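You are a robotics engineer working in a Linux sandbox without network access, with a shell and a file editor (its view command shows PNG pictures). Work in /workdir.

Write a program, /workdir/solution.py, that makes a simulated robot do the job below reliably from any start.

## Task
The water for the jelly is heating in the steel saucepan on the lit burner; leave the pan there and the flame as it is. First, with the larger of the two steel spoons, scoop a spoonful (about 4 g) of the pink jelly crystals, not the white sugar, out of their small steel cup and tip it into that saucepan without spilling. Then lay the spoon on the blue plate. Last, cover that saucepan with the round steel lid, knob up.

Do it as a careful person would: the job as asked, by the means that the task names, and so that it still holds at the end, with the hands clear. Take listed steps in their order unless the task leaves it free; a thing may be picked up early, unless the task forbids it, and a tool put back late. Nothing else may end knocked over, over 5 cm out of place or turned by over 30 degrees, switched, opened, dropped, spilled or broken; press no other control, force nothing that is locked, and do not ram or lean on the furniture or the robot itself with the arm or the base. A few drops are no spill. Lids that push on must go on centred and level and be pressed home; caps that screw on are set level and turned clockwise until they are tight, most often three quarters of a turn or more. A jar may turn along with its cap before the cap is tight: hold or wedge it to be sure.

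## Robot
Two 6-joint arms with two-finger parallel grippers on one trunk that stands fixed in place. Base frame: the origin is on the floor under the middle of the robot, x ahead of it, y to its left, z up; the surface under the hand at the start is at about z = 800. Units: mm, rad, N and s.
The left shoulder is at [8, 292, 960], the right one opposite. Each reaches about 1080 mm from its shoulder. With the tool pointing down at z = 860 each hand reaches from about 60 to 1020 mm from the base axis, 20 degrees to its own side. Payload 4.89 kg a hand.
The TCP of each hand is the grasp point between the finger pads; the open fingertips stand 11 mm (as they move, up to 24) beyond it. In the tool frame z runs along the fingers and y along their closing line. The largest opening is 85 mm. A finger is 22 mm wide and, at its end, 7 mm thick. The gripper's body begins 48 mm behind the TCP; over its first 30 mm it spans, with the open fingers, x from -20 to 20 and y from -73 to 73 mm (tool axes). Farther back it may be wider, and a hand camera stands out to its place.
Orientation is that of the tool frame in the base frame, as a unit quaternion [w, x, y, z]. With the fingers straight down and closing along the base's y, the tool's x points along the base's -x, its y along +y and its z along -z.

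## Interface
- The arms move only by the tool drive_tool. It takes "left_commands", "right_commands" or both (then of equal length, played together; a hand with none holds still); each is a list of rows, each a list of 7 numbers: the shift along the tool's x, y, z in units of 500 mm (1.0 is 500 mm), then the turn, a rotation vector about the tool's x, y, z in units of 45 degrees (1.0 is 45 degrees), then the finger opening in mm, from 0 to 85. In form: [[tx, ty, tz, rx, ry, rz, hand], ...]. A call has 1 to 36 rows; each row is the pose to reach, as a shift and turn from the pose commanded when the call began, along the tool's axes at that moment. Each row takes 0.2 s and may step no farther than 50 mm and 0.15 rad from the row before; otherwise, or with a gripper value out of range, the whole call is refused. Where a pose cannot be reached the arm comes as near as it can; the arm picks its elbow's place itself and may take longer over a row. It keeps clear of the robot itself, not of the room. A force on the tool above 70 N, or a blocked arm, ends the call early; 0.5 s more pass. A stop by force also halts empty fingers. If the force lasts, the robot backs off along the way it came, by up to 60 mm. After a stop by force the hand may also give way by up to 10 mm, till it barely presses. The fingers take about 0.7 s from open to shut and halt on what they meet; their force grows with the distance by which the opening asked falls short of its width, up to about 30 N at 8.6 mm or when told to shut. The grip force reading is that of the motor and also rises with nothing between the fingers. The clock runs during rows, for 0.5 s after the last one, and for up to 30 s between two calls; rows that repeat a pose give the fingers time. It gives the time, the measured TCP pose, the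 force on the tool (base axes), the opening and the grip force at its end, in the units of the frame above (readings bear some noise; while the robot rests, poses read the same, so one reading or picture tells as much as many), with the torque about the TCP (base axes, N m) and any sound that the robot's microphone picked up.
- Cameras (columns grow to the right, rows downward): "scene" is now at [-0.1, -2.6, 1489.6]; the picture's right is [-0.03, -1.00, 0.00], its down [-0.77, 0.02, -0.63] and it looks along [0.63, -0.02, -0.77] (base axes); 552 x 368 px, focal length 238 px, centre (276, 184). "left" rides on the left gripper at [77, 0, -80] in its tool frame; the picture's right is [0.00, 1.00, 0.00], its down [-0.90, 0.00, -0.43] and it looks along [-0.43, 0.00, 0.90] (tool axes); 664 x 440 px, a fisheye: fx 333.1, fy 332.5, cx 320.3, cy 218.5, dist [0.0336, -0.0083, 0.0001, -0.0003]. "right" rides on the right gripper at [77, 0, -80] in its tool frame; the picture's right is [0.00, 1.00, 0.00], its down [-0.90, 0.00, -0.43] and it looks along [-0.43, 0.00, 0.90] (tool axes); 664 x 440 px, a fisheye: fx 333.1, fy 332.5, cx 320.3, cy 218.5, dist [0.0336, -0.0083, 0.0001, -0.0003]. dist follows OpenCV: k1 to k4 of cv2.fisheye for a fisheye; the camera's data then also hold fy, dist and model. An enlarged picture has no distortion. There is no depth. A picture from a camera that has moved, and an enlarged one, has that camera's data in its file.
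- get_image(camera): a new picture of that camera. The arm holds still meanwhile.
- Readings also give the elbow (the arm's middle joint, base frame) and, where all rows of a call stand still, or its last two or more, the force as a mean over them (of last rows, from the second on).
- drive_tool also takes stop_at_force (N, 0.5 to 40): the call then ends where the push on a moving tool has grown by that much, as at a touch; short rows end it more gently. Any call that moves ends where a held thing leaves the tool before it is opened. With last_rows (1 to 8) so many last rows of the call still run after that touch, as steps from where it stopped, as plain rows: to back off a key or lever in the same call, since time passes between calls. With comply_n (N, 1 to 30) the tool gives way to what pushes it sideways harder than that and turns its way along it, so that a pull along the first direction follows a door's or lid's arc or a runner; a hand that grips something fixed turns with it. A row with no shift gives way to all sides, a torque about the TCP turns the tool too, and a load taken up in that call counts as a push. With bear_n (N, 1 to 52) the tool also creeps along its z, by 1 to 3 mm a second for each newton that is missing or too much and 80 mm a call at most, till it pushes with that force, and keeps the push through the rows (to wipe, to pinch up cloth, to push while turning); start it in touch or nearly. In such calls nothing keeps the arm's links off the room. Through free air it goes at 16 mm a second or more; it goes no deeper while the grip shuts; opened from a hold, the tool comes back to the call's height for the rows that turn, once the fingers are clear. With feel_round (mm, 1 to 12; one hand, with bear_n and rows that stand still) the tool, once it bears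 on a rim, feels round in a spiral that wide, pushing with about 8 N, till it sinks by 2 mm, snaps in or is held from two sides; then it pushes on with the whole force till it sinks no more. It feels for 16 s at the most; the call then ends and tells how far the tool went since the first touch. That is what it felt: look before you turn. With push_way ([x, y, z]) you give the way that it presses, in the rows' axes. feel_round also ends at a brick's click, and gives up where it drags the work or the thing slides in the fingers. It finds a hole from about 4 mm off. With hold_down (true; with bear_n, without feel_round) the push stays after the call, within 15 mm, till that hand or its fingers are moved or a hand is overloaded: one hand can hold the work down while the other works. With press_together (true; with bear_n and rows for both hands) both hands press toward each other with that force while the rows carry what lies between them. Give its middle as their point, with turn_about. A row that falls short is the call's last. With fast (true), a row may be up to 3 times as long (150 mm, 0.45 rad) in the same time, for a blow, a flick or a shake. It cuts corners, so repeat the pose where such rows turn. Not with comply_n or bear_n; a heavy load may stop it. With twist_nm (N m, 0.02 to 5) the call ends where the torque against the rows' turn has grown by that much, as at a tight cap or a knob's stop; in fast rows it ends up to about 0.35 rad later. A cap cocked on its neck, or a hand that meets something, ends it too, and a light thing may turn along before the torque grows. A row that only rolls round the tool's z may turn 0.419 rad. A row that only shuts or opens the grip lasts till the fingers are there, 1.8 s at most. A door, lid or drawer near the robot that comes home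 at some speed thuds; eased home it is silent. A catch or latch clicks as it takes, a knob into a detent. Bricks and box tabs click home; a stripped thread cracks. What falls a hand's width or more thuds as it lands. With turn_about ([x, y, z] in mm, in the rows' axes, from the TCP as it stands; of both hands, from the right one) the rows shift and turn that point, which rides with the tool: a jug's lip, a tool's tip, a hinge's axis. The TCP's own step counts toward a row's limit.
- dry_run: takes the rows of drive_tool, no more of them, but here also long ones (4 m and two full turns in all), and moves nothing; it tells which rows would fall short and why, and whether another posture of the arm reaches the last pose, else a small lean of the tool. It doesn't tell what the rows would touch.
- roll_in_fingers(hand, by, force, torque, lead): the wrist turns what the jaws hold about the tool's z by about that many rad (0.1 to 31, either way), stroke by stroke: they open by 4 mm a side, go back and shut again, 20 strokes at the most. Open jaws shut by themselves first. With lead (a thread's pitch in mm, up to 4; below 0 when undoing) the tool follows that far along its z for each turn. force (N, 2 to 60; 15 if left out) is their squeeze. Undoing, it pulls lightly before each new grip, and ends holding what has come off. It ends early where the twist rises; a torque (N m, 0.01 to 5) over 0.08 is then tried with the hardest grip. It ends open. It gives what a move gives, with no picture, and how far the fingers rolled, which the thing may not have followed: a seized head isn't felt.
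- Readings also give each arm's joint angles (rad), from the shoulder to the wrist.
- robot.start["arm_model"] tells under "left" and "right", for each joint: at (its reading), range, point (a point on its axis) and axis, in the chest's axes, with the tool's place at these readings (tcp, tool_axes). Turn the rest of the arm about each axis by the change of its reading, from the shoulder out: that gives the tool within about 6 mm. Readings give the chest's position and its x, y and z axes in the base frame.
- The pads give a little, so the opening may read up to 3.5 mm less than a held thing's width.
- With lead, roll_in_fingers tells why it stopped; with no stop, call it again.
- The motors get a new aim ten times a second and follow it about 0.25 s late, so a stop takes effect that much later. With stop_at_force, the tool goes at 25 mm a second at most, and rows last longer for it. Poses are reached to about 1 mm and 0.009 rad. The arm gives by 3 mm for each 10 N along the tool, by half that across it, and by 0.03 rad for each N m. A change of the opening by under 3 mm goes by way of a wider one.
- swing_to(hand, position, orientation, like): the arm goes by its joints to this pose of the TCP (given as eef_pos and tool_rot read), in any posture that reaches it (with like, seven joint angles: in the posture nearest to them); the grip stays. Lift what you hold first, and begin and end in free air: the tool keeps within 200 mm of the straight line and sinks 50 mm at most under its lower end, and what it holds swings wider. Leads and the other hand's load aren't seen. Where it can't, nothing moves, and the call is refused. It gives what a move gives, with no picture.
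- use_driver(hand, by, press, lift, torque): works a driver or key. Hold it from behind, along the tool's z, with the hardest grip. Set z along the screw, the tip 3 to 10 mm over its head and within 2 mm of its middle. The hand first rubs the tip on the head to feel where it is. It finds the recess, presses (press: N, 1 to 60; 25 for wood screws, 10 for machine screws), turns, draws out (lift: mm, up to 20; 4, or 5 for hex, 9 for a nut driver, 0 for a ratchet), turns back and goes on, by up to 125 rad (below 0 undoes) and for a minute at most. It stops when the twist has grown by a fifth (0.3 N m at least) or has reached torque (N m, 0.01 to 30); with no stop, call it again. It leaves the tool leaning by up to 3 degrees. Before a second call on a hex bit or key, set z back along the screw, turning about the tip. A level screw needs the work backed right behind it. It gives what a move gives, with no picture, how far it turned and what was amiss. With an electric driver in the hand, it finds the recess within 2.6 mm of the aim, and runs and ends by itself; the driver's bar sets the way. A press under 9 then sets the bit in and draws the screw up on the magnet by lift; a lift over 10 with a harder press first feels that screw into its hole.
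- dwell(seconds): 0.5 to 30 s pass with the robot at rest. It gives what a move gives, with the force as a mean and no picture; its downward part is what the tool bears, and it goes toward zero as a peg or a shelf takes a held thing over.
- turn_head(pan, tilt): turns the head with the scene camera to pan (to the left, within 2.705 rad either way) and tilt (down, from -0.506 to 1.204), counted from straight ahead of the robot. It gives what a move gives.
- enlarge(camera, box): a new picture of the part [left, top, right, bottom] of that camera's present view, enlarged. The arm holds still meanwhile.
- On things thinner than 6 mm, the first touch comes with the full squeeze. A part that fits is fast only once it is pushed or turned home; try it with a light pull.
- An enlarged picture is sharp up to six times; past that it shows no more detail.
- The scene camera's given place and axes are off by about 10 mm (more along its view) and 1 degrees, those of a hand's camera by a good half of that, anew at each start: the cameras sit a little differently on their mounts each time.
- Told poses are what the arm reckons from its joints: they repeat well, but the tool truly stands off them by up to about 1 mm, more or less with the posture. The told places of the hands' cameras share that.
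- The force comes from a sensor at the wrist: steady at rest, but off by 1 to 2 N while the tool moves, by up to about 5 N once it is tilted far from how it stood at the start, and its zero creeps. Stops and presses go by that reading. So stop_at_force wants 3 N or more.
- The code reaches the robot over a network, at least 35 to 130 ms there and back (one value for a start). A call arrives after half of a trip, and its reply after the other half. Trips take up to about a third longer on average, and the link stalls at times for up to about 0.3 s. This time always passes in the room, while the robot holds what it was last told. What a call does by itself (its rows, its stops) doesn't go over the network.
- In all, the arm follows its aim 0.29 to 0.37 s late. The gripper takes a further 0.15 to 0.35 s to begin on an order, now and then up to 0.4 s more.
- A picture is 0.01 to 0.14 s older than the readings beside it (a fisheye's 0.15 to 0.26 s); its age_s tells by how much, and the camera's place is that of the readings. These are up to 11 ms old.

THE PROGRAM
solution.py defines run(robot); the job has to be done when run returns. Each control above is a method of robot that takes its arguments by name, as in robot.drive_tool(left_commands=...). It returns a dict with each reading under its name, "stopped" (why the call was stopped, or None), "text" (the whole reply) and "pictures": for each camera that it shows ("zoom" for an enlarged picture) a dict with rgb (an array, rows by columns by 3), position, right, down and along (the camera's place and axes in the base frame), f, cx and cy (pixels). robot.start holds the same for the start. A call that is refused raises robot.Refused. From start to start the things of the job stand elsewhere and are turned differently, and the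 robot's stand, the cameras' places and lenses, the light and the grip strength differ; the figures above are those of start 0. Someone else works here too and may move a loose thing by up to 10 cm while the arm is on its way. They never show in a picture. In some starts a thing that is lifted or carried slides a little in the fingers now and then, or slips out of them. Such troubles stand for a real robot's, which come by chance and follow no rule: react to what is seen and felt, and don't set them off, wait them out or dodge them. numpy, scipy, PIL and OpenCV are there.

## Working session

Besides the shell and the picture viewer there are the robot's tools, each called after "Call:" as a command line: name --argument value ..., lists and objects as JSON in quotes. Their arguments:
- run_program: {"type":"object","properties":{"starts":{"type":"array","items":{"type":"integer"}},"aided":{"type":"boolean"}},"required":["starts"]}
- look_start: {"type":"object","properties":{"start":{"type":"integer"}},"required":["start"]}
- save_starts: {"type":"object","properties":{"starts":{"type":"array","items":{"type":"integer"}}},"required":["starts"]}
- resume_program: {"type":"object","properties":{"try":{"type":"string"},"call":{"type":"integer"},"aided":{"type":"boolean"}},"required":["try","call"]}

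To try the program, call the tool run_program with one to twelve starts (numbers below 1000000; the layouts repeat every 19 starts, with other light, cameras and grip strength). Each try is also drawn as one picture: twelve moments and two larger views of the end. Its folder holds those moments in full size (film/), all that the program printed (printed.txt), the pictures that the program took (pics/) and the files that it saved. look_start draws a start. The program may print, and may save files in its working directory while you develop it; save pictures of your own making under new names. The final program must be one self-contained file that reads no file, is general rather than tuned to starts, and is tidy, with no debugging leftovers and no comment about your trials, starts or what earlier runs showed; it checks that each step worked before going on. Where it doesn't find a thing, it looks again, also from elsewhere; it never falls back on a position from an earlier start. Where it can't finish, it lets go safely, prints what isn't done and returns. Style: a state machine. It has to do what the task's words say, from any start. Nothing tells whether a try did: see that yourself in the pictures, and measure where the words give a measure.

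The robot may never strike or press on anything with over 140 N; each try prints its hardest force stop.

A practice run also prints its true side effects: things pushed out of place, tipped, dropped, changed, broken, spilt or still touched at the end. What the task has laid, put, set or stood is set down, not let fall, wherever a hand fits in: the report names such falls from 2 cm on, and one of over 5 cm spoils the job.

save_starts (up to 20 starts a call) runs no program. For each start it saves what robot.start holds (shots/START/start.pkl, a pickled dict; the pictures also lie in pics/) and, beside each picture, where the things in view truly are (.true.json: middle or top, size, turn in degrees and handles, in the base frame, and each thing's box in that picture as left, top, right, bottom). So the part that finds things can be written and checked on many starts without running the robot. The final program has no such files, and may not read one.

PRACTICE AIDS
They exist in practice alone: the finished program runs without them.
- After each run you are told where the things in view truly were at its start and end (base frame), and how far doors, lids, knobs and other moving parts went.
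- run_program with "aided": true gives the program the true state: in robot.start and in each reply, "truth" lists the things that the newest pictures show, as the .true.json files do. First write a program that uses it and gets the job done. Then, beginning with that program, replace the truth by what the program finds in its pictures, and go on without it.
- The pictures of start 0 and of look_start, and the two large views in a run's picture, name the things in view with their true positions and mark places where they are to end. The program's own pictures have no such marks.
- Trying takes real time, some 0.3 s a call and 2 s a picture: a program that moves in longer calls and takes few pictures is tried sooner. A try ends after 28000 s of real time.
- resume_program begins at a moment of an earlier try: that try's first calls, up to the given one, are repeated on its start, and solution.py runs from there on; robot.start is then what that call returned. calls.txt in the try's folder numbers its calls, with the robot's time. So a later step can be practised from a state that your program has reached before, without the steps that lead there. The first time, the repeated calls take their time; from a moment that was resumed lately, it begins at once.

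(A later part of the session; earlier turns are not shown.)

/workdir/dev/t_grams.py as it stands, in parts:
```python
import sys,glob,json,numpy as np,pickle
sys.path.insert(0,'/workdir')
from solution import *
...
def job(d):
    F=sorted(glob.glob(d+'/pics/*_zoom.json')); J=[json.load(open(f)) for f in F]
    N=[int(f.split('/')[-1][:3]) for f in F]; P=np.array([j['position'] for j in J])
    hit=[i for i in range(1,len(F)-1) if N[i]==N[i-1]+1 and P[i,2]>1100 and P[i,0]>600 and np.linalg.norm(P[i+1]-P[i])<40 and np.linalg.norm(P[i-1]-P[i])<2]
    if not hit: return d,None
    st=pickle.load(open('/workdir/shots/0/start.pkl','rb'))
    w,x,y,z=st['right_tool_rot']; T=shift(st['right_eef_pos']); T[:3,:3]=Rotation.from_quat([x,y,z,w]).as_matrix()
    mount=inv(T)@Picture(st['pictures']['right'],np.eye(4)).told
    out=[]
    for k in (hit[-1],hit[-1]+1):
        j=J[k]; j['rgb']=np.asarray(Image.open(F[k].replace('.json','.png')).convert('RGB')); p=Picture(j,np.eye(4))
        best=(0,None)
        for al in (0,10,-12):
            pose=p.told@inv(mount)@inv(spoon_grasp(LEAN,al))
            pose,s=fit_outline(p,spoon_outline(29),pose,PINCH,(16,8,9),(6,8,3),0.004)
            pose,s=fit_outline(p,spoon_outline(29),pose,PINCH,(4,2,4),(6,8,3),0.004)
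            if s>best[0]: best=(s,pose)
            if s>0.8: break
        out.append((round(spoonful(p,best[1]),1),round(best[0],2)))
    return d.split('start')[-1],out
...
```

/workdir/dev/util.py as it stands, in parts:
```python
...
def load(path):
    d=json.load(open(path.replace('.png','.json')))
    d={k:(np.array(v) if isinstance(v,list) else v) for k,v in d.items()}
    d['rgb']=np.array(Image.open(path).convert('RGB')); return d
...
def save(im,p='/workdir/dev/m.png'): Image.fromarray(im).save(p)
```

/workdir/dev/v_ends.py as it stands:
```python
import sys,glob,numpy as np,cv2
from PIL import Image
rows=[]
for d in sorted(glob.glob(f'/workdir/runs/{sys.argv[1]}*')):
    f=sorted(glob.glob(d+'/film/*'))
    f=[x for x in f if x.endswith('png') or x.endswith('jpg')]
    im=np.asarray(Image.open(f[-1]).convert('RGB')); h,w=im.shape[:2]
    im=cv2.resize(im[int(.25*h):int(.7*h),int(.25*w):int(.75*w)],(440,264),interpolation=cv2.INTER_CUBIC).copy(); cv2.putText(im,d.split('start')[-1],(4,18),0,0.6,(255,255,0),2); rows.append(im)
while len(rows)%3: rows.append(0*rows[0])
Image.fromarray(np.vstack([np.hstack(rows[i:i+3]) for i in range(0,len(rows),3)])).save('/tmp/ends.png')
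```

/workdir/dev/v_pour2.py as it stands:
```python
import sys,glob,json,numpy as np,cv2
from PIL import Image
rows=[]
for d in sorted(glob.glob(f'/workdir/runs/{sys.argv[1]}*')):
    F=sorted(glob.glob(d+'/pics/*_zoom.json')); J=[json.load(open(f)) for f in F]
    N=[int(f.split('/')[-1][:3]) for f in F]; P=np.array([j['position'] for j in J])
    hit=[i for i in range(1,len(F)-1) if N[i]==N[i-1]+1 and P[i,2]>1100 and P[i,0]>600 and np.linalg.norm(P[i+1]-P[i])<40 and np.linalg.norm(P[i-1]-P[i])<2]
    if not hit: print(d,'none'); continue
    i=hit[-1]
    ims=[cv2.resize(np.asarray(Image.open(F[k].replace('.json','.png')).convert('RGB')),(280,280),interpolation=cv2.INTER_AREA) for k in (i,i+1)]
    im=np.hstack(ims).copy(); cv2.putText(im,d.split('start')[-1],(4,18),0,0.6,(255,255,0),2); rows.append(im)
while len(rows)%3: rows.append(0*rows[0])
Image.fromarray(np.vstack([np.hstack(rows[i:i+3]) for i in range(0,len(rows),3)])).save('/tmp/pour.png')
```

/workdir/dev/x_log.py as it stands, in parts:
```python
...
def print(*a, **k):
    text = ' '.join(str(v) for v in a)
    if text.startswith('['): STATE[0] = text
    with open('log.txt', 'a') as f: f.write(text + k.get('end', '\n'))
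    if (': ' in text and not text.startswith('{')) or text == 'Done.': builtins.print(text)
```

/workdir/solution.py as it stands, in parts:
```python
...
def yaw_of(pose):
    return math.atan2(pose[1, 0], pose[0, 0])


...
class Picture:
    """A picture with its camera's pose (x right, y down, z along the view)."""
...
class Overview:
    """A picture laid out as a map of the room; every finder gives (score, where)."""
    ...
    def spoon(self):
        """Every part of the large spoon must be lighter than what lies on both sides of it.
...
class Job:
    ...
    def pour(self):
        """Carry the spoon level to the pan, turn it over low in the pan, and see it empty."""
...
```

Call:
run_program --starts '[146,157,158,159,160,161,162,163,164,165,166,167]'

```text
start 146: the program ran to its end; ended at 235 s after 109 calls; force stops 0; side effects: none; picture: runs/041_start146/film.png
truly, at the start (base frame, mm): steel spoon middle [570.0, 35.0, 809.0], turned 151.0 degrees; steel cup of jelly crystals middle [564.0, 180.0, 821.0], turned 135.0 degrees; steel saucepan middle [797.0, 56.0, 970.0], turned 175.0 degrees; side plate middle [484.0, -191.0, 810.0], turned 151.0 degrees; saucepan lid middle [497.0, 369.0, 816.0], turned 136.0 degrees
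truly, at the end (base frame, mm): steel spoon middle [484.0, -191.0, 823.0], turned 120.0 degrees; steel cup of jelly crystals middle [564.0, 180.0, 821.0], turned 135.0 degrees; steel saucepan middle [797.0, 56.0, 970.0], turned 175.0 degrees; side plate middle [484.0, -191.0, 810.0], turned 151.0 degrees; saucepan lid middle [865.0, 52.0, 1006.0], turned -62.0 degrees
truly, parts that move: left burner knob turns from 0 (shut) to 140 (open) degrees: 90 at the start, 90 to 90 on the way, 90 at the end; right burner knob turns from 0 (shut) to 140 (open) degrees: 0 at the start, 0 to 0 on the way, 0 at the end; right crockery cupboard door turns from 0 (shut) to 108 (open) degrees: 0 at the start, 0 to 0 on the way, 0 at the end
take_lid: the fingers missed the knob
Done.

start 157: the program ran to its end; ended at 247 s after 107 calls; force stops 0; side effects: none; picture: runs/041_start157/film.png
truly, at the start (base frame, mm): steel spoon middle [521.0, -64.0, 809.0], turned 14.0 degrees; steel cup of jelly crystals middle [577.0, 79.0, 821.0], turned 167.0 degrees; steel saucepan middle [797.0, 6.0, 970.0], turned 175.0 degrees; side plate middle [539.0, -314.0, 810.0], turned 18.0 degrees; saucepan lid middle [519.0, 325.0, 816.0], turned -11.0 degrees; left burner knob middle [679.0, 3.0, 856.0], turned to 90.0 degrees (shut 0.0, open 140.0); round cake mould middle [745.0, 315.0, 829.0], turned -90.0 degrees
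truly, at the end (base frame, mm): steel spoon middle [538.0, -313.0, 822.0], turned -80.0 degrees; steel cup of jelly crystals middle [577.0, 79.0, 821.0], turned 167.0 degrees; steel saucepan middle [797.0, 6.0, 970.0], turned 175.0 degrees; side plate middle [539.0, -314.0, 810.0], turned 19.0 degrees; saucepan lid middle [864.0, 1.0, 1006.0], turned 39.0 degrees
truly, parts that move: left burner knob turns from 0 (shut) to 140 (open) degrees: 90 at the start, 90 to 90 on the way, 90 at the end; right burner knob turns from 0 (shut) to 140 (open) degrees: 0 at the start, 0 to 0 on the way, 0 at the end; right crockery cupboard door turns from 0 (shut) to 108 (open) degrees: 0 at the start, 0 to 0 on the way, 0 at the end
take_spoon: the spoon is not where it was
Done.

start 158: the program ran to its end; ended at 235 s after 101 calls; force stops 0; side effects: none; picture: runs/041_start158/film.png
truly, at the start (base frame, mm): steel spoon middle [636.0, 19.0, 809.0], turned -3.0 degrees; steel cup of jelly crystals middle [462.0, 103.0, 821.0], turned -129.0 degrees; steel saucepan middle [847.0, 6.0, 970.0], turned 175.0 degrees; side plate middle [619.0, -133.0, 810.0], turned 94.0 degrees; saucepan lid middle [515.0, 364.0, 816.0], turned 91.0 degrees
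truly, at the end (base frame, mm): steel spoon middle [619.0, -134.0, 822.0], turned 60.0 degrees; steel cup of jelly crystals middle [462.0, 103.0, 821.0], turned -129.0 degrees; steel saucepan middle [847.0, 6.0, 970.0], turned 175.0 degrees; side plate middle [619.0, -133.0, 810.0], turned 94.0 degrees; saucepan lid middle [915.0, 3.0, 1006.0], turned 141.0 degrees
truly, parts that move: left burner knob turns from 0 (shut) to 140 (open) degrees: 90 at the start, 90 to 90 on the way, 90 at the end; right burner knob turns from 0 (shut) to 140 (open) degrees: 0 at the start, 0 to 0 on the way, 0 at the end; right crockery cupboard door turns from 0 (shut) to 108 (open) degrees: 0 at the start, 0 to 0 on the way, 0 at the end
relay_spoon: right arm: no clear way
Done.

start 159: the program ran to its end; ended at 266 s after 117 calls; force stops 0; side effects: none; picture: runs/041_start159/film.png
truly, at the start (base frame, mm): steel spoon middle [523.0, 26.0, 809.0], turned 159.0 degrees; steel cup of jelly crystals middle [466.0, 154.0, 821.0], turned -177.0 degrees; steel saucepan middle [797.0, 56.0, 970.0], turned 175.0 degrees; side plate middle [544.0, -244.0, 810.0], turned 174.0 degrees; saucepan lid middle [565.0, 309.0, 816.0], turned -91.0 degrees; left burner knob middle [679.0, 53.0, 856.0], turned to 90.0 degrees (shut 0.0, open 140.0); right burner knob middle [679.0, -302.0, 856.0], turned to 0.0 degrees (shut 0.0, open 140.0)
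truly, at the end (base frame, mm): steel spoon middle [542.0, -245.0, 822.0], turned 99.0 degrees; steel cup of jelly crystals middle [466.0, 154.0, 821.0], turned -177.0 degrees; steel saucepan middle [797.0, 56.0, 970.0], turned 175.0 degrees; side plate middle [544.0, -244.0, 810.0], turned 174.0 degrees; saucepan lid middle [865.0, 52.0, 1006.0], turned -61.0 degrees
truly, parts that move: left burner knob turns from 0 (shut) to 140 (open) degrees: 90 at the start, 90 to 90 on the way, 90 at the end; right burner knob turns from 0 (shut) to 140 (open) degrees: 0 at the start, 0 to 0 on the way, 0 at the end; right crockery cupboard door turns from 0 (shut) to 108 (open) degrees: 0 at the start, 0 to 0 on the way, 0 at the end
go_to_cup: what was held has slipped out
Done.

start 160: the program ran to its end; ended at 241 s after 105 calls; force stops 0; side effects: none; picture: runs/041_start160/film.png
truly, at the start (base frame, mm): steel spoon middle [428.0, 12.0, 809.0], turned 79.0 degrees; steel cup of jelly crystals middle [452.0, 285.0, 821.0], turned 144.0 degrees; steel saucepan middle [797.0, 56.0, 970.0], turned 175.0 degrees; side plate middle [549.0, -230.0, 810.0], turned 85.0 degrees; saucepan lid middle [448.0, 552.0, 816.0], turned -70.0 degrees; left burner knob middle [679.0, 53.0, 856.0], turned to 90.0 degrees (shut 0.0, open 140.0); right burner knob middle [679.0, -302.0, 856.0], turned to 0.0 degrees (shut 0.0, open 140.0)
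truly, at the end (base frame, mm): steel spoon middle [549.0, -231.0, 822.0], turned 100.0 degrees; steel cup of jelly crystals middle [452.0, 285.0, 821.0], turned 143.0 degrees; steel saucepan middle [797.0, 56.0, 970.0], turned 175.0 degrees; side plate middle [549.0, -230.0, 810.0], turned 85.0 degrees; saucepan lid middle [865.0, 53.0, 1006.0], turned -31.0 degrees
truly, parts that move: left burner knob turns from 0 (shut) to 140 (open) degrees: 90 at the start, 90 to 90 on the way, 90 at the end; right burner knob turns from 0 (shut) to 140 (open) degrees: 0 at the start, 0 to 0 on the way, 0 at the end; right crockery cupboard door turns from 0 (shut) to 108 (open) degrees: 0 at the start, 0 to 0 on the way, 0 at the end
take_spoon: the spoon is not where it was
Done.

start 161: the program ran to its end; ended at 317 s after 133 calls; force stops 0; side effects: none; picture: runs/041_start161/film.png
truly, at the start (base frame, mm): steel spoon middle [391.0, -94.0, 809.0], turned 5.0 degrees; steel cup of jelly crystals middle [512.0, 36.0, 821.0], turned 162.0 degrees; steel saucepan middle [747.0, -44.0, 970.0], turned 175.0 degrees; side plate middle [405.0, -250.0, 810.0], turned -4.0 degrees; saucepan lid middle [425.0, 241.0, 816.0], turned -127.0 degrees; right burner knob middle [629.0, -402.0, 856.0], turned to 0.0 degrees (shut 0.0, open 140.0); left burner knob middle [629.0, -47.0, 856.0], turned to 90.0 degrees (shut 0.0, open 140.0)
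truly, at the end (base frame, mm): steel spoon middle [406.0, -250.0, 822.0], turned -100.0 degrees; steel cup of jelly crystals middle [512.0, 36.0, 821.0], turned 162.0 degrees; steel saucepan middle [747.0, -44.0, 970.0], turned 175.0 degrees; side plate middle [405.0, -250.0, 810.0], turned -4.0 degrees; saucepan lid middle [814.0, -48.0, 1006.0], turned 33.0 degrees
truly, parts that move: right burner knob turns from 0 (shut) to 140 (open) degrees: 0 at the start, 0 to 0 on the way, 0 at the end; left burner knob turns from 0 (shut) to 140 (open) degrees: 90 at the start, 90 to 90 on the way, 90 at the end; right crockery cupboard door turns from 0 (shut) to 108 (open) degrees: 0 at the start, 0 to 0 on the way, 0 at the end
take_spoon: the spoon is not where it was
Done.

start 162: the program ran to its end; ended at 264 s after 115 calls; force stops 0; side effects: none; picture: runs/041_start162/film.png
truly, at the start (base frame, mm): steel spoon middle [518.0, -132.0, 809.0], turned -16.0 degrees; steel cup of jelly crystals middle [438.0, 93.0, 821.0], turned 96.0 degrees; steel saucepan middle [747.0, -44.0, 970.0], turned 175.0 degrees; side plate middle [446.0, -329.0, 810.0], turned -122.0 degrees; saucepan lid middle [474.0, 298.0, 816.0], turned 39.0 degrees; right burner knob middle [629.0, -402.0, 856.0], turned to 0.0 degrees (shut 0.0, open 140.0); left burner knob middle [629.0, -47.0, 856.0], turned to 90.0 degrees (shut 0.0, open 140.0); gas stove middle [805.0, -238.0, 845.0], turned -90.0 degrees; pan support middle [806.0, -401.0, 901.0], turned -90.0 degrees; burner head middle [806.0, -401.0, 884.0], turned -90.0 degrees; drip tray middle [806.0, -401.0, 884.0], turned -90.0 degrees
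truly, at the end (base frame, mm): steel spoon middle [446.0, -328.0, 822.0], turned 142.0 degrees; steel cup of jelly crystals middle [438.0, 93.0, 821.0], turned 96.0 degrees; steel saucepan middle [747.0, -44.0, 970.0], turned 175.0 degrees; side plate middle [446.0, -329.0, 810.0], turned -122.0 degrees; saucepan lid middle [814.0, -48.0, 1006.0], turned -171.0 degrees
truly, parts that move: right burner knob turns from 0 (shut) to 140 (open) degrees: 0 at the start, 0 to 0 on the way, 0 at the end; left burner knob turns from 0 (shut) to 140 (open) degrees: 90 at the start, 90 to 90 on the way, 90 at the end; right crockery cupboard door turns from 0 (shut) to 108 (open) degrees: 0 at the start, 0 to 0 on the way, 0 at the end
Done.

start 163: the program ran to its end; ended at 256 s after 117 calls; force stops 0; side effects: none; picture: runs/041_start163/film.png
truly, at the start (base frame, mm): steel spoon middle [449.0, 41.0, 809.0], turned 173.0 degrees; steel cup of jelly crystals middle [399.0, 165.0, 821.0], turned -55.0 degrees; steel saucepan middle [747.0, 56.0, 970.0], turned 175.0 degrees; side plate middle [462.0, -169.0, 810.0], turned -76.0 degrees; saucepan lid middle [446.0, 372.0, 816.0], turned 107.0 degrees; left burner knob middle [629.0, 53.0, 856.0], turned to 90.0 degrees (shut 0.0, open 140.0); round cake mould middle [695.0, 365.0, 829.0], turned -90.0 degrees
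truly, at the end (base frame, mm): steel spoon middle [462.0, -169.0, 822.0], turned 129.0 degrees; steel cup of jelly crystals middle [399.0, 165.0, 821.0], turned -55.0 degrees; steel saucepan middle [747.0, 56.0, 970.0], turned 175.0 degrees; side plate middle [462.0, -169.0, 810.0], turned -76.0 degrees; saucepan lid middle [814.0, 51.0, 1006.0], turned 177.0 degrees
truly, parts that move: left burner knob turns from 0 (shut) to 140 (open) degrees: 90 at the start, 90 to 90 on the way, 90 at the end; right burner knob turns from 0 (shut) to 140 (open) degrees: 0 at the start, 0 to 0 on the way, 0 at the end; right crockery cupboard door turns from 0 (shut) to 108 (open) degrees: 0 at the start, 0 to 0 on the way, 0 at the end
take_spoon: the spoon is not where it was
Done.

start 164: the program ran to its end; ended at 262 s after 112 calls; force stops 0; side effects: none; picture: runs/041_start164/film.png
truly, at the start (base frame, mm): steel spoon middle [551.0, -94.0, 809.0], turned 11.0 degrees; steel cup of jelly crystals middle [527.0, 66.0, 821.0], turned -42.0 degrees; steel saucepan middle [797.0, 6.0, 970.0], turned 175.0 degrees; side plate middle [528.0, -285.0, 810.0], turned -84.0 degrees; saucepan lid middle [440.0, 254.0, 816.0], turned 166.0 degrees; right burner knob middle [679.0, -352.0, 856.0], turned to 0.0 degrees (shut 0.0, open 140.0); left burner knob middle [679.0, 3.0, 856.0], turned to 90.0 degrees (shut 0.0, open 140.0)
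truly, at the end (base frame, mm): steel spoon middle [527.0, -286.0, 822.0], turned 99.0 degrees; steel cup of jelly crystals middle [527.0, 66.0, 821.0], turned -42.0 degrees; steel saucepan middle [797.0, 6.0, 970.0], turned 175.0 degrees; side plate middle [528.0, -285.0, 810.0], turned -84.0 degrees; saucepan lid middle [865.0, 2.0, 1006.0], turned -115.0 degrees
truly, parts that move: right burner knob turns from 0 (shut) to 140 (open) degrees: 0 at the start, 0 to 0 on the way, 0 at the end; left burner knob turns from 0 (shut) to 140 (open) degrees: 90 at the start, 90 to 90 on the way, 90 at the end; right crockery cupboard door turns from 0 (shut) to 108 (open) degrees: 0 at the start, 0 to 0 on the way, 0 at the end
take_spoon: right arm: the fingers are empty
Done.

start 165: the program ran to its end; ended at 226 s after 103 calls; force stops 0; side effects: none; picture: runs/041_start165/film.png
truly, at the start (base frame, mm): steel spoon middle [570.0, 35.0, 809.0], turned 151.0 degrees; steel cup of jelly crystals middle [564.0, 180.0, 821.0], turned 135.0 degrees; steel saucepan middle [797.0, 56.0, 970.0], turned 175.0 degrees; side plate middle [484.0, -191.0, 810.0], turned 151.0 degrees; saucepan lid middle [497.0, 369.0, 816.0], turned 136.0 degrees
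truly, at the end (base frame, mm): steel spoon middle [483.0, -192.0, 822.0], turned 109.0 degrees; steel cup of jelly crystals middle [564.0, 180.0, 821.0], turned 135.0 degrees; steel saucepan middle [797.0, 56.0, 970.0], turned 175.0 degrees; side plate middle [484.0, -191.0, 810.0], turned 151.0 degrees; saucepan lid middle [865.0, 51.0, 1006.0], turned -84.0 degrees
truly, parts that move: left burner knob turns from 0 (shut) to 140 (open) degrees: 90 at the start, 90 to 90 on the way, 90 at the end; right burner knob turns from 0 (shut) to 140 (open) degrees: 0 at the start, 0 to 0 on the way, 0 at the end; right crockery cupboard door turns from 0 (shut) to 108 (open) degrees: 0 at the start, 0 to 0 on the way, 0 at the end
Done.

start 166: the program ran to its end; ended at 330 s after 140 calls; force stops 0; side effects: none; picture: runs/041_start166/film.png
truly, at the start (base frame, mm): steel spoon middle [578.0, 25.0, 809.0], turned 84.0 degrees; steel cup of jelly crystals middle [465.0, 105.0, 821.0], turned -70.0 degrees; steel saucepan middle [797.0, 6.0, 970.0], turned 175.0 degrees; side plate middle [454.0, -306.0, 810.0], turned 87.0 degrees; saucepan lid middle [532.0, 373.0, 816.0], turned -110.0 degrees
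truly, at the end (base frame, mm): steel spoon middle [454.0, -307.0, 822.0], turned 130.0 degrees; steel cup of jelly crystals middle [465.0, 105.0, 821.0], turned -70.0 degrees; steel saucepan middle [797.0, 6.0, 970.0], turned 175.0 degrees; side plate middle [454.0, -306.0, 810.0], turned 87.0 degrees; saucepan lid middle [866.0, 1.0, 1006.0], turned -70.0 degrees
truly, parts that move: left burner knob turns from 0 (shut) to 140 (open) degrees: 90 at the start, 90 to 90 on the way, 90 at the end; right burner knob turns from 0 (shut) to 140 (open) degrees: 0 at the start, 0 to 0 on the way, 0 at the end; right crockery cupboard door turns from 0 (shut) to 108 (open) degrees: 0 at the start, 0 to 0 on the way, 0 at the end; store cupboard door turns from 0 (shut) to 108 (open) degrees: 0 at the start, 0 to 0 on the way, 0 at the end
take_spoon: the spoon is not where it was
take_spoon: what was held has slipped out
Done.

start 167: the program ran to its end; ended at 276 s after 123 calls; force stops 0; side effects: none; picture: runs/041_start167/film.png
truly, at the start (base frame, mm): steel spoon middle [553.0, -149.0, 809.0], turned 7.0 degrees; steel cup of jelly crystals middle [469.0, 93.0, 821.0], turned -2.0 degrees; steel saucepan middle [797.0, -44.0, 970.0], turned 175.0 degrees; side plate middle [540.0, -375.0, 810.0], turned 81.0 degrees; saucepan lid middle [541.0, 345.0, 816.0], turned 164.0 degrees; right burner knob middle [679.0, -402.0, 856.0], turned to 0.0 degrees (shut 0.0, open 140.0); left burner knob middle [679.0, -47.0, 856.0], turned to 90.0 degrees (shut 0.0, open 140.0)
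truly, at the end (base frame, mm): steel spoon middle [539.0, -376.0, 822.0], turned 101.0 degrees; steel cup of jelly crystals middle [469.0, 93.0, 821.0], turned -2.0 degrees; steel saucepan middle [797.0, -44.0, 970.0], turned 175.0 degrees; side plate middle [540.0, -375.0, 810.0], turned 81.0 degrees; saucepan lid middle [865.0, -47.0, 1006.0], turned -156.0 degrees
truly, parts that move: right burner knob turns from 0 (shut) to 140 (open) degrees: 0 at the start, 0 to 0 on the way, 0 at the end; left burner knob turns from 0 (shut) to 140 (open) degrees: 90 at the start, 90 to 90 on the way, 90 at the end; right crockery cupboard door turns from 0 (shut) to 108 (open) degrees: 0 at the start, 0 to 0 on the way, 0 at the end; store cupboard door turns from 0 (shut) to 108 (open) degrees: 0 at the start, 0 to 0 on the way, 0 at the end
go_to_cup: what was held has slipped out
Done.
```

```bash
cd /workdir && python3 dev/v_pour2.py 041; python3 dev/v_ends.py 041; python3 dev/t_grams.py 041 | sed 's/np.float[0-9]*//g' | tr '\n' ' '; python3 - <<'E'
import glob,json,numpy as np,sys
sys.path.insert(0,'/workdir')
from solution import *
from PIL import Image
print()
for s in (157,160,161,163,166):
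    out=[]
    for f in sorted(glob.glob(f'/workdir/runs/041_start{s}/pics/*_right.json'))[1:]:
        d=json.load(open(f))
        if d['along'][2]>-0.85 or d['position'][2]<1300: continue
        d['rgb']=np.asarray(Image.open(f.replace('.json','.png')).convert('RGB')); y=d['position'][1]
        sc,p=Overview(Picture(d,np.eye(4)),(230,y-560),(840,y+560)).spoon()
        out.append(f"{f.split('/')[-1][:3]}: {p[:2,3].round()} {np.degrees(yaw_of(p)):.0f} ({sc:.2f})")
    print(s,' | '.join(out))
E
python3 -c "
from PIL import Image
a=Image.open('/tmp/pour.png'); a.resize((1260,840),Image.LANCZOS).save('/tmp/pour.png')"
```

```text
157 002: [510. -61.] 12 (0.72) | 037: [ 522. -137.] 4 (0.86)
160 002: [430.  14.] 80 (0.87) | 040: [522.  31.] 76 (0.61)
161 002: [390. -93.] 8 (0.82) | 061: [ 452. -105.] 4 (0.83)
163 002: [448.  41.] 172 (0.76) | 035: [506.  33.] 172 (0.71)
166 002: [ 418. -654.] -92 (0.43) | 035: [638.  76.] 76 (0.39) | 086: [ 418. -654.] -92 (0.41)multiprocessing.pool.RemoteTraceback: 
"""
Traceback (most recent call last):
  File "/workdir/dev/t_grams.py", line 20, in job
    pose,s=fit_outline(p,spoon_outline(29),pose,PINCH,(16,8,9),(6,8,3),0.004)
           ~~~~~~~~~~~^^^^^^^^^^^^^^^^^^^^^^^^^^^^^^^^^^^^^^^^^^^^^^^^^^^^^^^
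  File "/workdir/solution.py", line 691, in fit_outline
    views = [(picture, sharp_edges(picture)) for picture in pictures]
                                                            ^^^^^^^^
TypeError: 'Picture' object is not iterable
"""

The above exception was the direct cause of the following exception:

Traceback (most recent call last):
  File "/workdir/dev/t_grams.py", line 28, in <module>
    for r in P.map(job,sorted(glob.glob(f'/workdir/runs/{sys.argv[1]}*'))): print(*r)
             ~~~~~^^^^^^^^^^^^^^^^^^^^^^^^^^^^^^^^^^^^^^^^^^^^^^^^^^^^^^^^
TypeError: 'Picture' object is not iterable
```

View /tmp/pour.png

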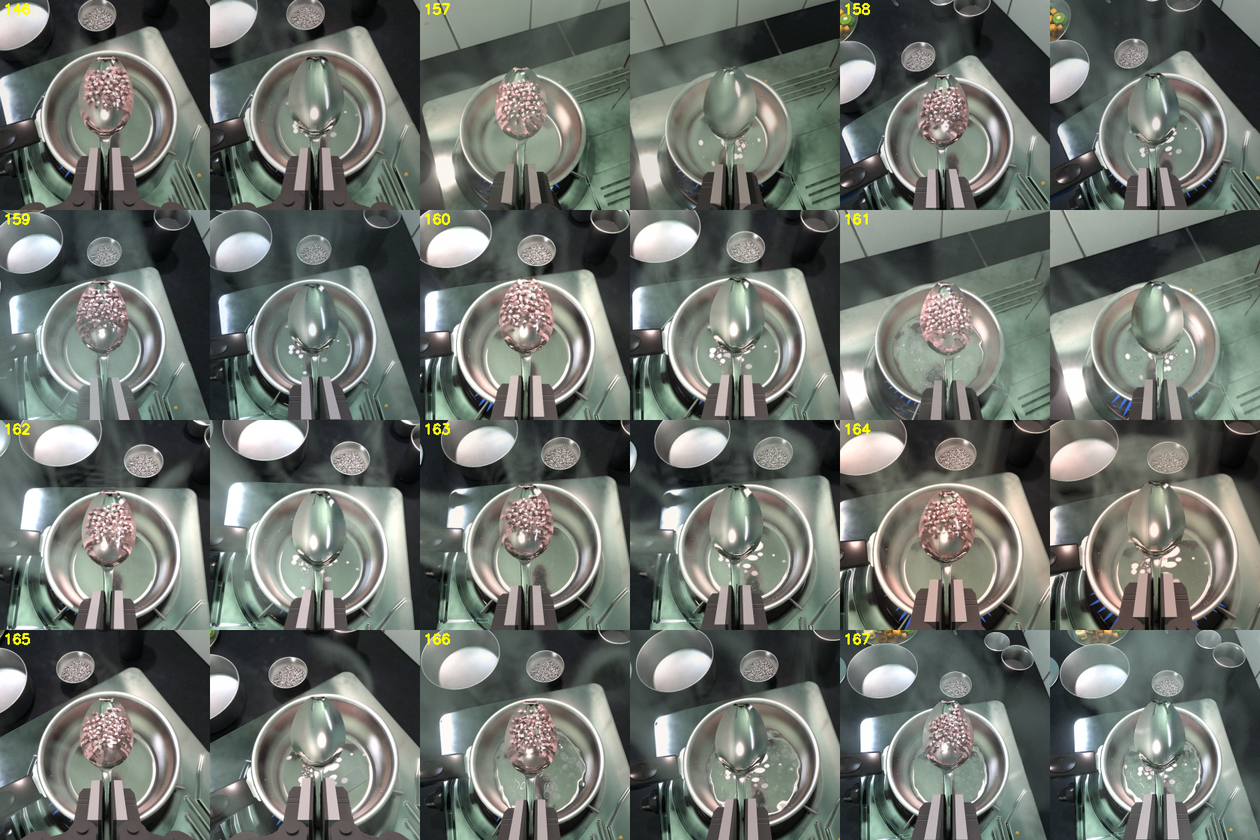

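View /tmp/ends.png

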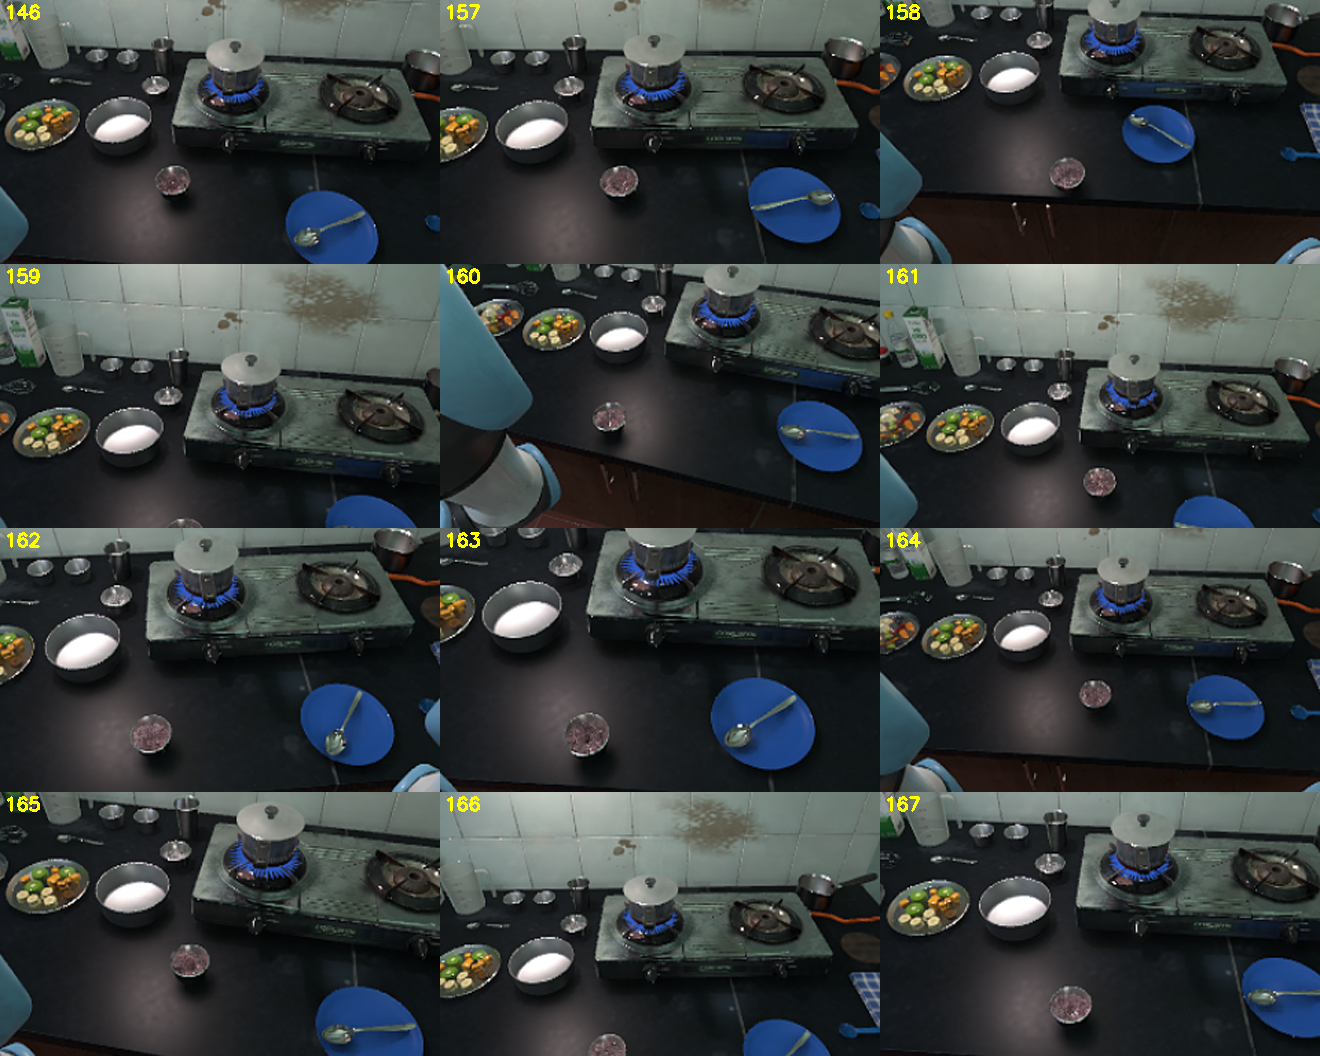

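```bash
cd /workdir && cat dev/t_grams.py && sed -i 's/fit_outline(p,/fit_outline([p],/' dev/t_grams.py && timeout 500 python3 dev/t_grams.py 041
```

```text
import sys,glob,json,numpy as np,pickle
sys.path.insert(0,'/workdir')
from solution import *
from PIL import Image
from multiprocessing import Pool
def job(d):
    F=sorted(glob.glob(d+'/pics/*_zoom.json')); J=[json.load(open(f)) for f in F]
    N=[int(f.split('/')[-1][:3]) for f in F]; P=np.array([j['position'] for j in J])
    hit=[i for i in range(1,len(F)-1) if N[i]==N[i-1]+1 and P[i,2]>1100 and P[i,0]>600 and np.linalg.norm(P[i+1]-P[i])<40 and np.linalg.norm(P[i-1]-P[i])<2]
    if not hit: return d,None
    st=pickle.load(open('/workdir/shots/0/start.pkl','rb'))
    w,x,y,z=st['right_tool_rot']; T=shift(st['right_eef_pos']); T[:3,:3]=Rotation.from_quat([x,y,z,w]).as_matrix()
    mount=inv(T)@Picture(st['pictures']['right'],np.eye(4)).told
    out=[]
    for k in (hit[-1],hit[-1]+1):
        j=J[k]; j['rgb']=np.asarray(Image.open(F[k].replace('.json','.png')).convert('RGB')); p=Picture(j,np.eye(4))
        best=(0,None)
        for al in (0,10,-12):
            pose=p.told@inv(mount)@inv(spoon_grasp(LEAN,al))
            pose,s=fit_outline(p,spoon_outline(29),pose,PINCH,(16,8,9),(6,8,3),0.004)
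            pose,s=fit_outline(p,spoon_outline(29),pose,PINCH,(4,2,4),(6,8,3),0.004)
            if s>best[0]: best=(s,pose)
            if s>0.8: break
        out.append((round(spoonful(p,best[1]),1),round(best[0],2)))
    return d.split('start')[-1],out
if __name__=='__main__':
    with Pool(2) as P:
        for r in P.map(job,sorted(glob.glob(f'/workdir/runs/{sys.argv[1]}*'))): print(*r)
146 [(np.float32(3.8), np.float64(0.9)), (np.float32(0.0), np.float64(0.84))]
157 [(np.float32(4.1), np.float64(0.88)), (np.float32(0.0), np.float64(0.8))]
158 [(np.float32(3.6), np.float64(0.84)), (np.float32(0.0), np.float64(0.85))]
159 [(np.float32(3.0), np.float64(0.84)), (np.float32(0.0), np.float64(0.82))]
160 [(np.float32(4.7), np.float64(0.89)), (np.float32(0.0), np.float64(0.87))]
161 [(np.float32(4.0), np.float64(0.8)), (np.float32(0.0), np.float64(0.88))]
162 [(np.float32(3.1), np.float64(0.93)), (np.float32(0.0), np.float64(0.89))]
163 [(np.float32(3.2), np.float64(0.93)), (np.float32(0.0), np.float64(0.95))]
164 [(np.float32(4.1), np.float64(0.94)), (np.float32(0.0), np.float64(0.88))]
165 [(np.float32(4.2), np.float64(0.93)), (np.float32(0.0), np.float64(0.91))]
166 [(np.float32(4.2), np.float64(0.87)), (np.float32(0.0), np.float64(0.87))]
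167 [(np.float32(3.5), np.float64(0.76)), (np.float32(0.0), np.float64(0.7))]
```

```bash
cd /workdir && ls -la solution.py && wc -l solution.py && md5sum solution.py && ls && ls -d */041* 2>/dev/null | head -20; grep -nE "open\(|pickle|truth|imwrite|np\.load|np\.save" solution.py | head
```

```text
-rw-r--r-- 1 agent agent 78447 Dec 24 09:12 solution.py
1661 solution.py
34bd2c19e490289106aff6395ecca566  solution.py
__pycache__
dev
pics
runs
shots
solution.py
src
start0
runs/041_start146
runs/041_start157
runs/041_start158
runs/041_start159
runs/041_start160
runs/041_start161
runs/041_start162
runs/041_start163
runs/041_start164
runs/041_start165
runs/041_start166
runs/041_start167
```

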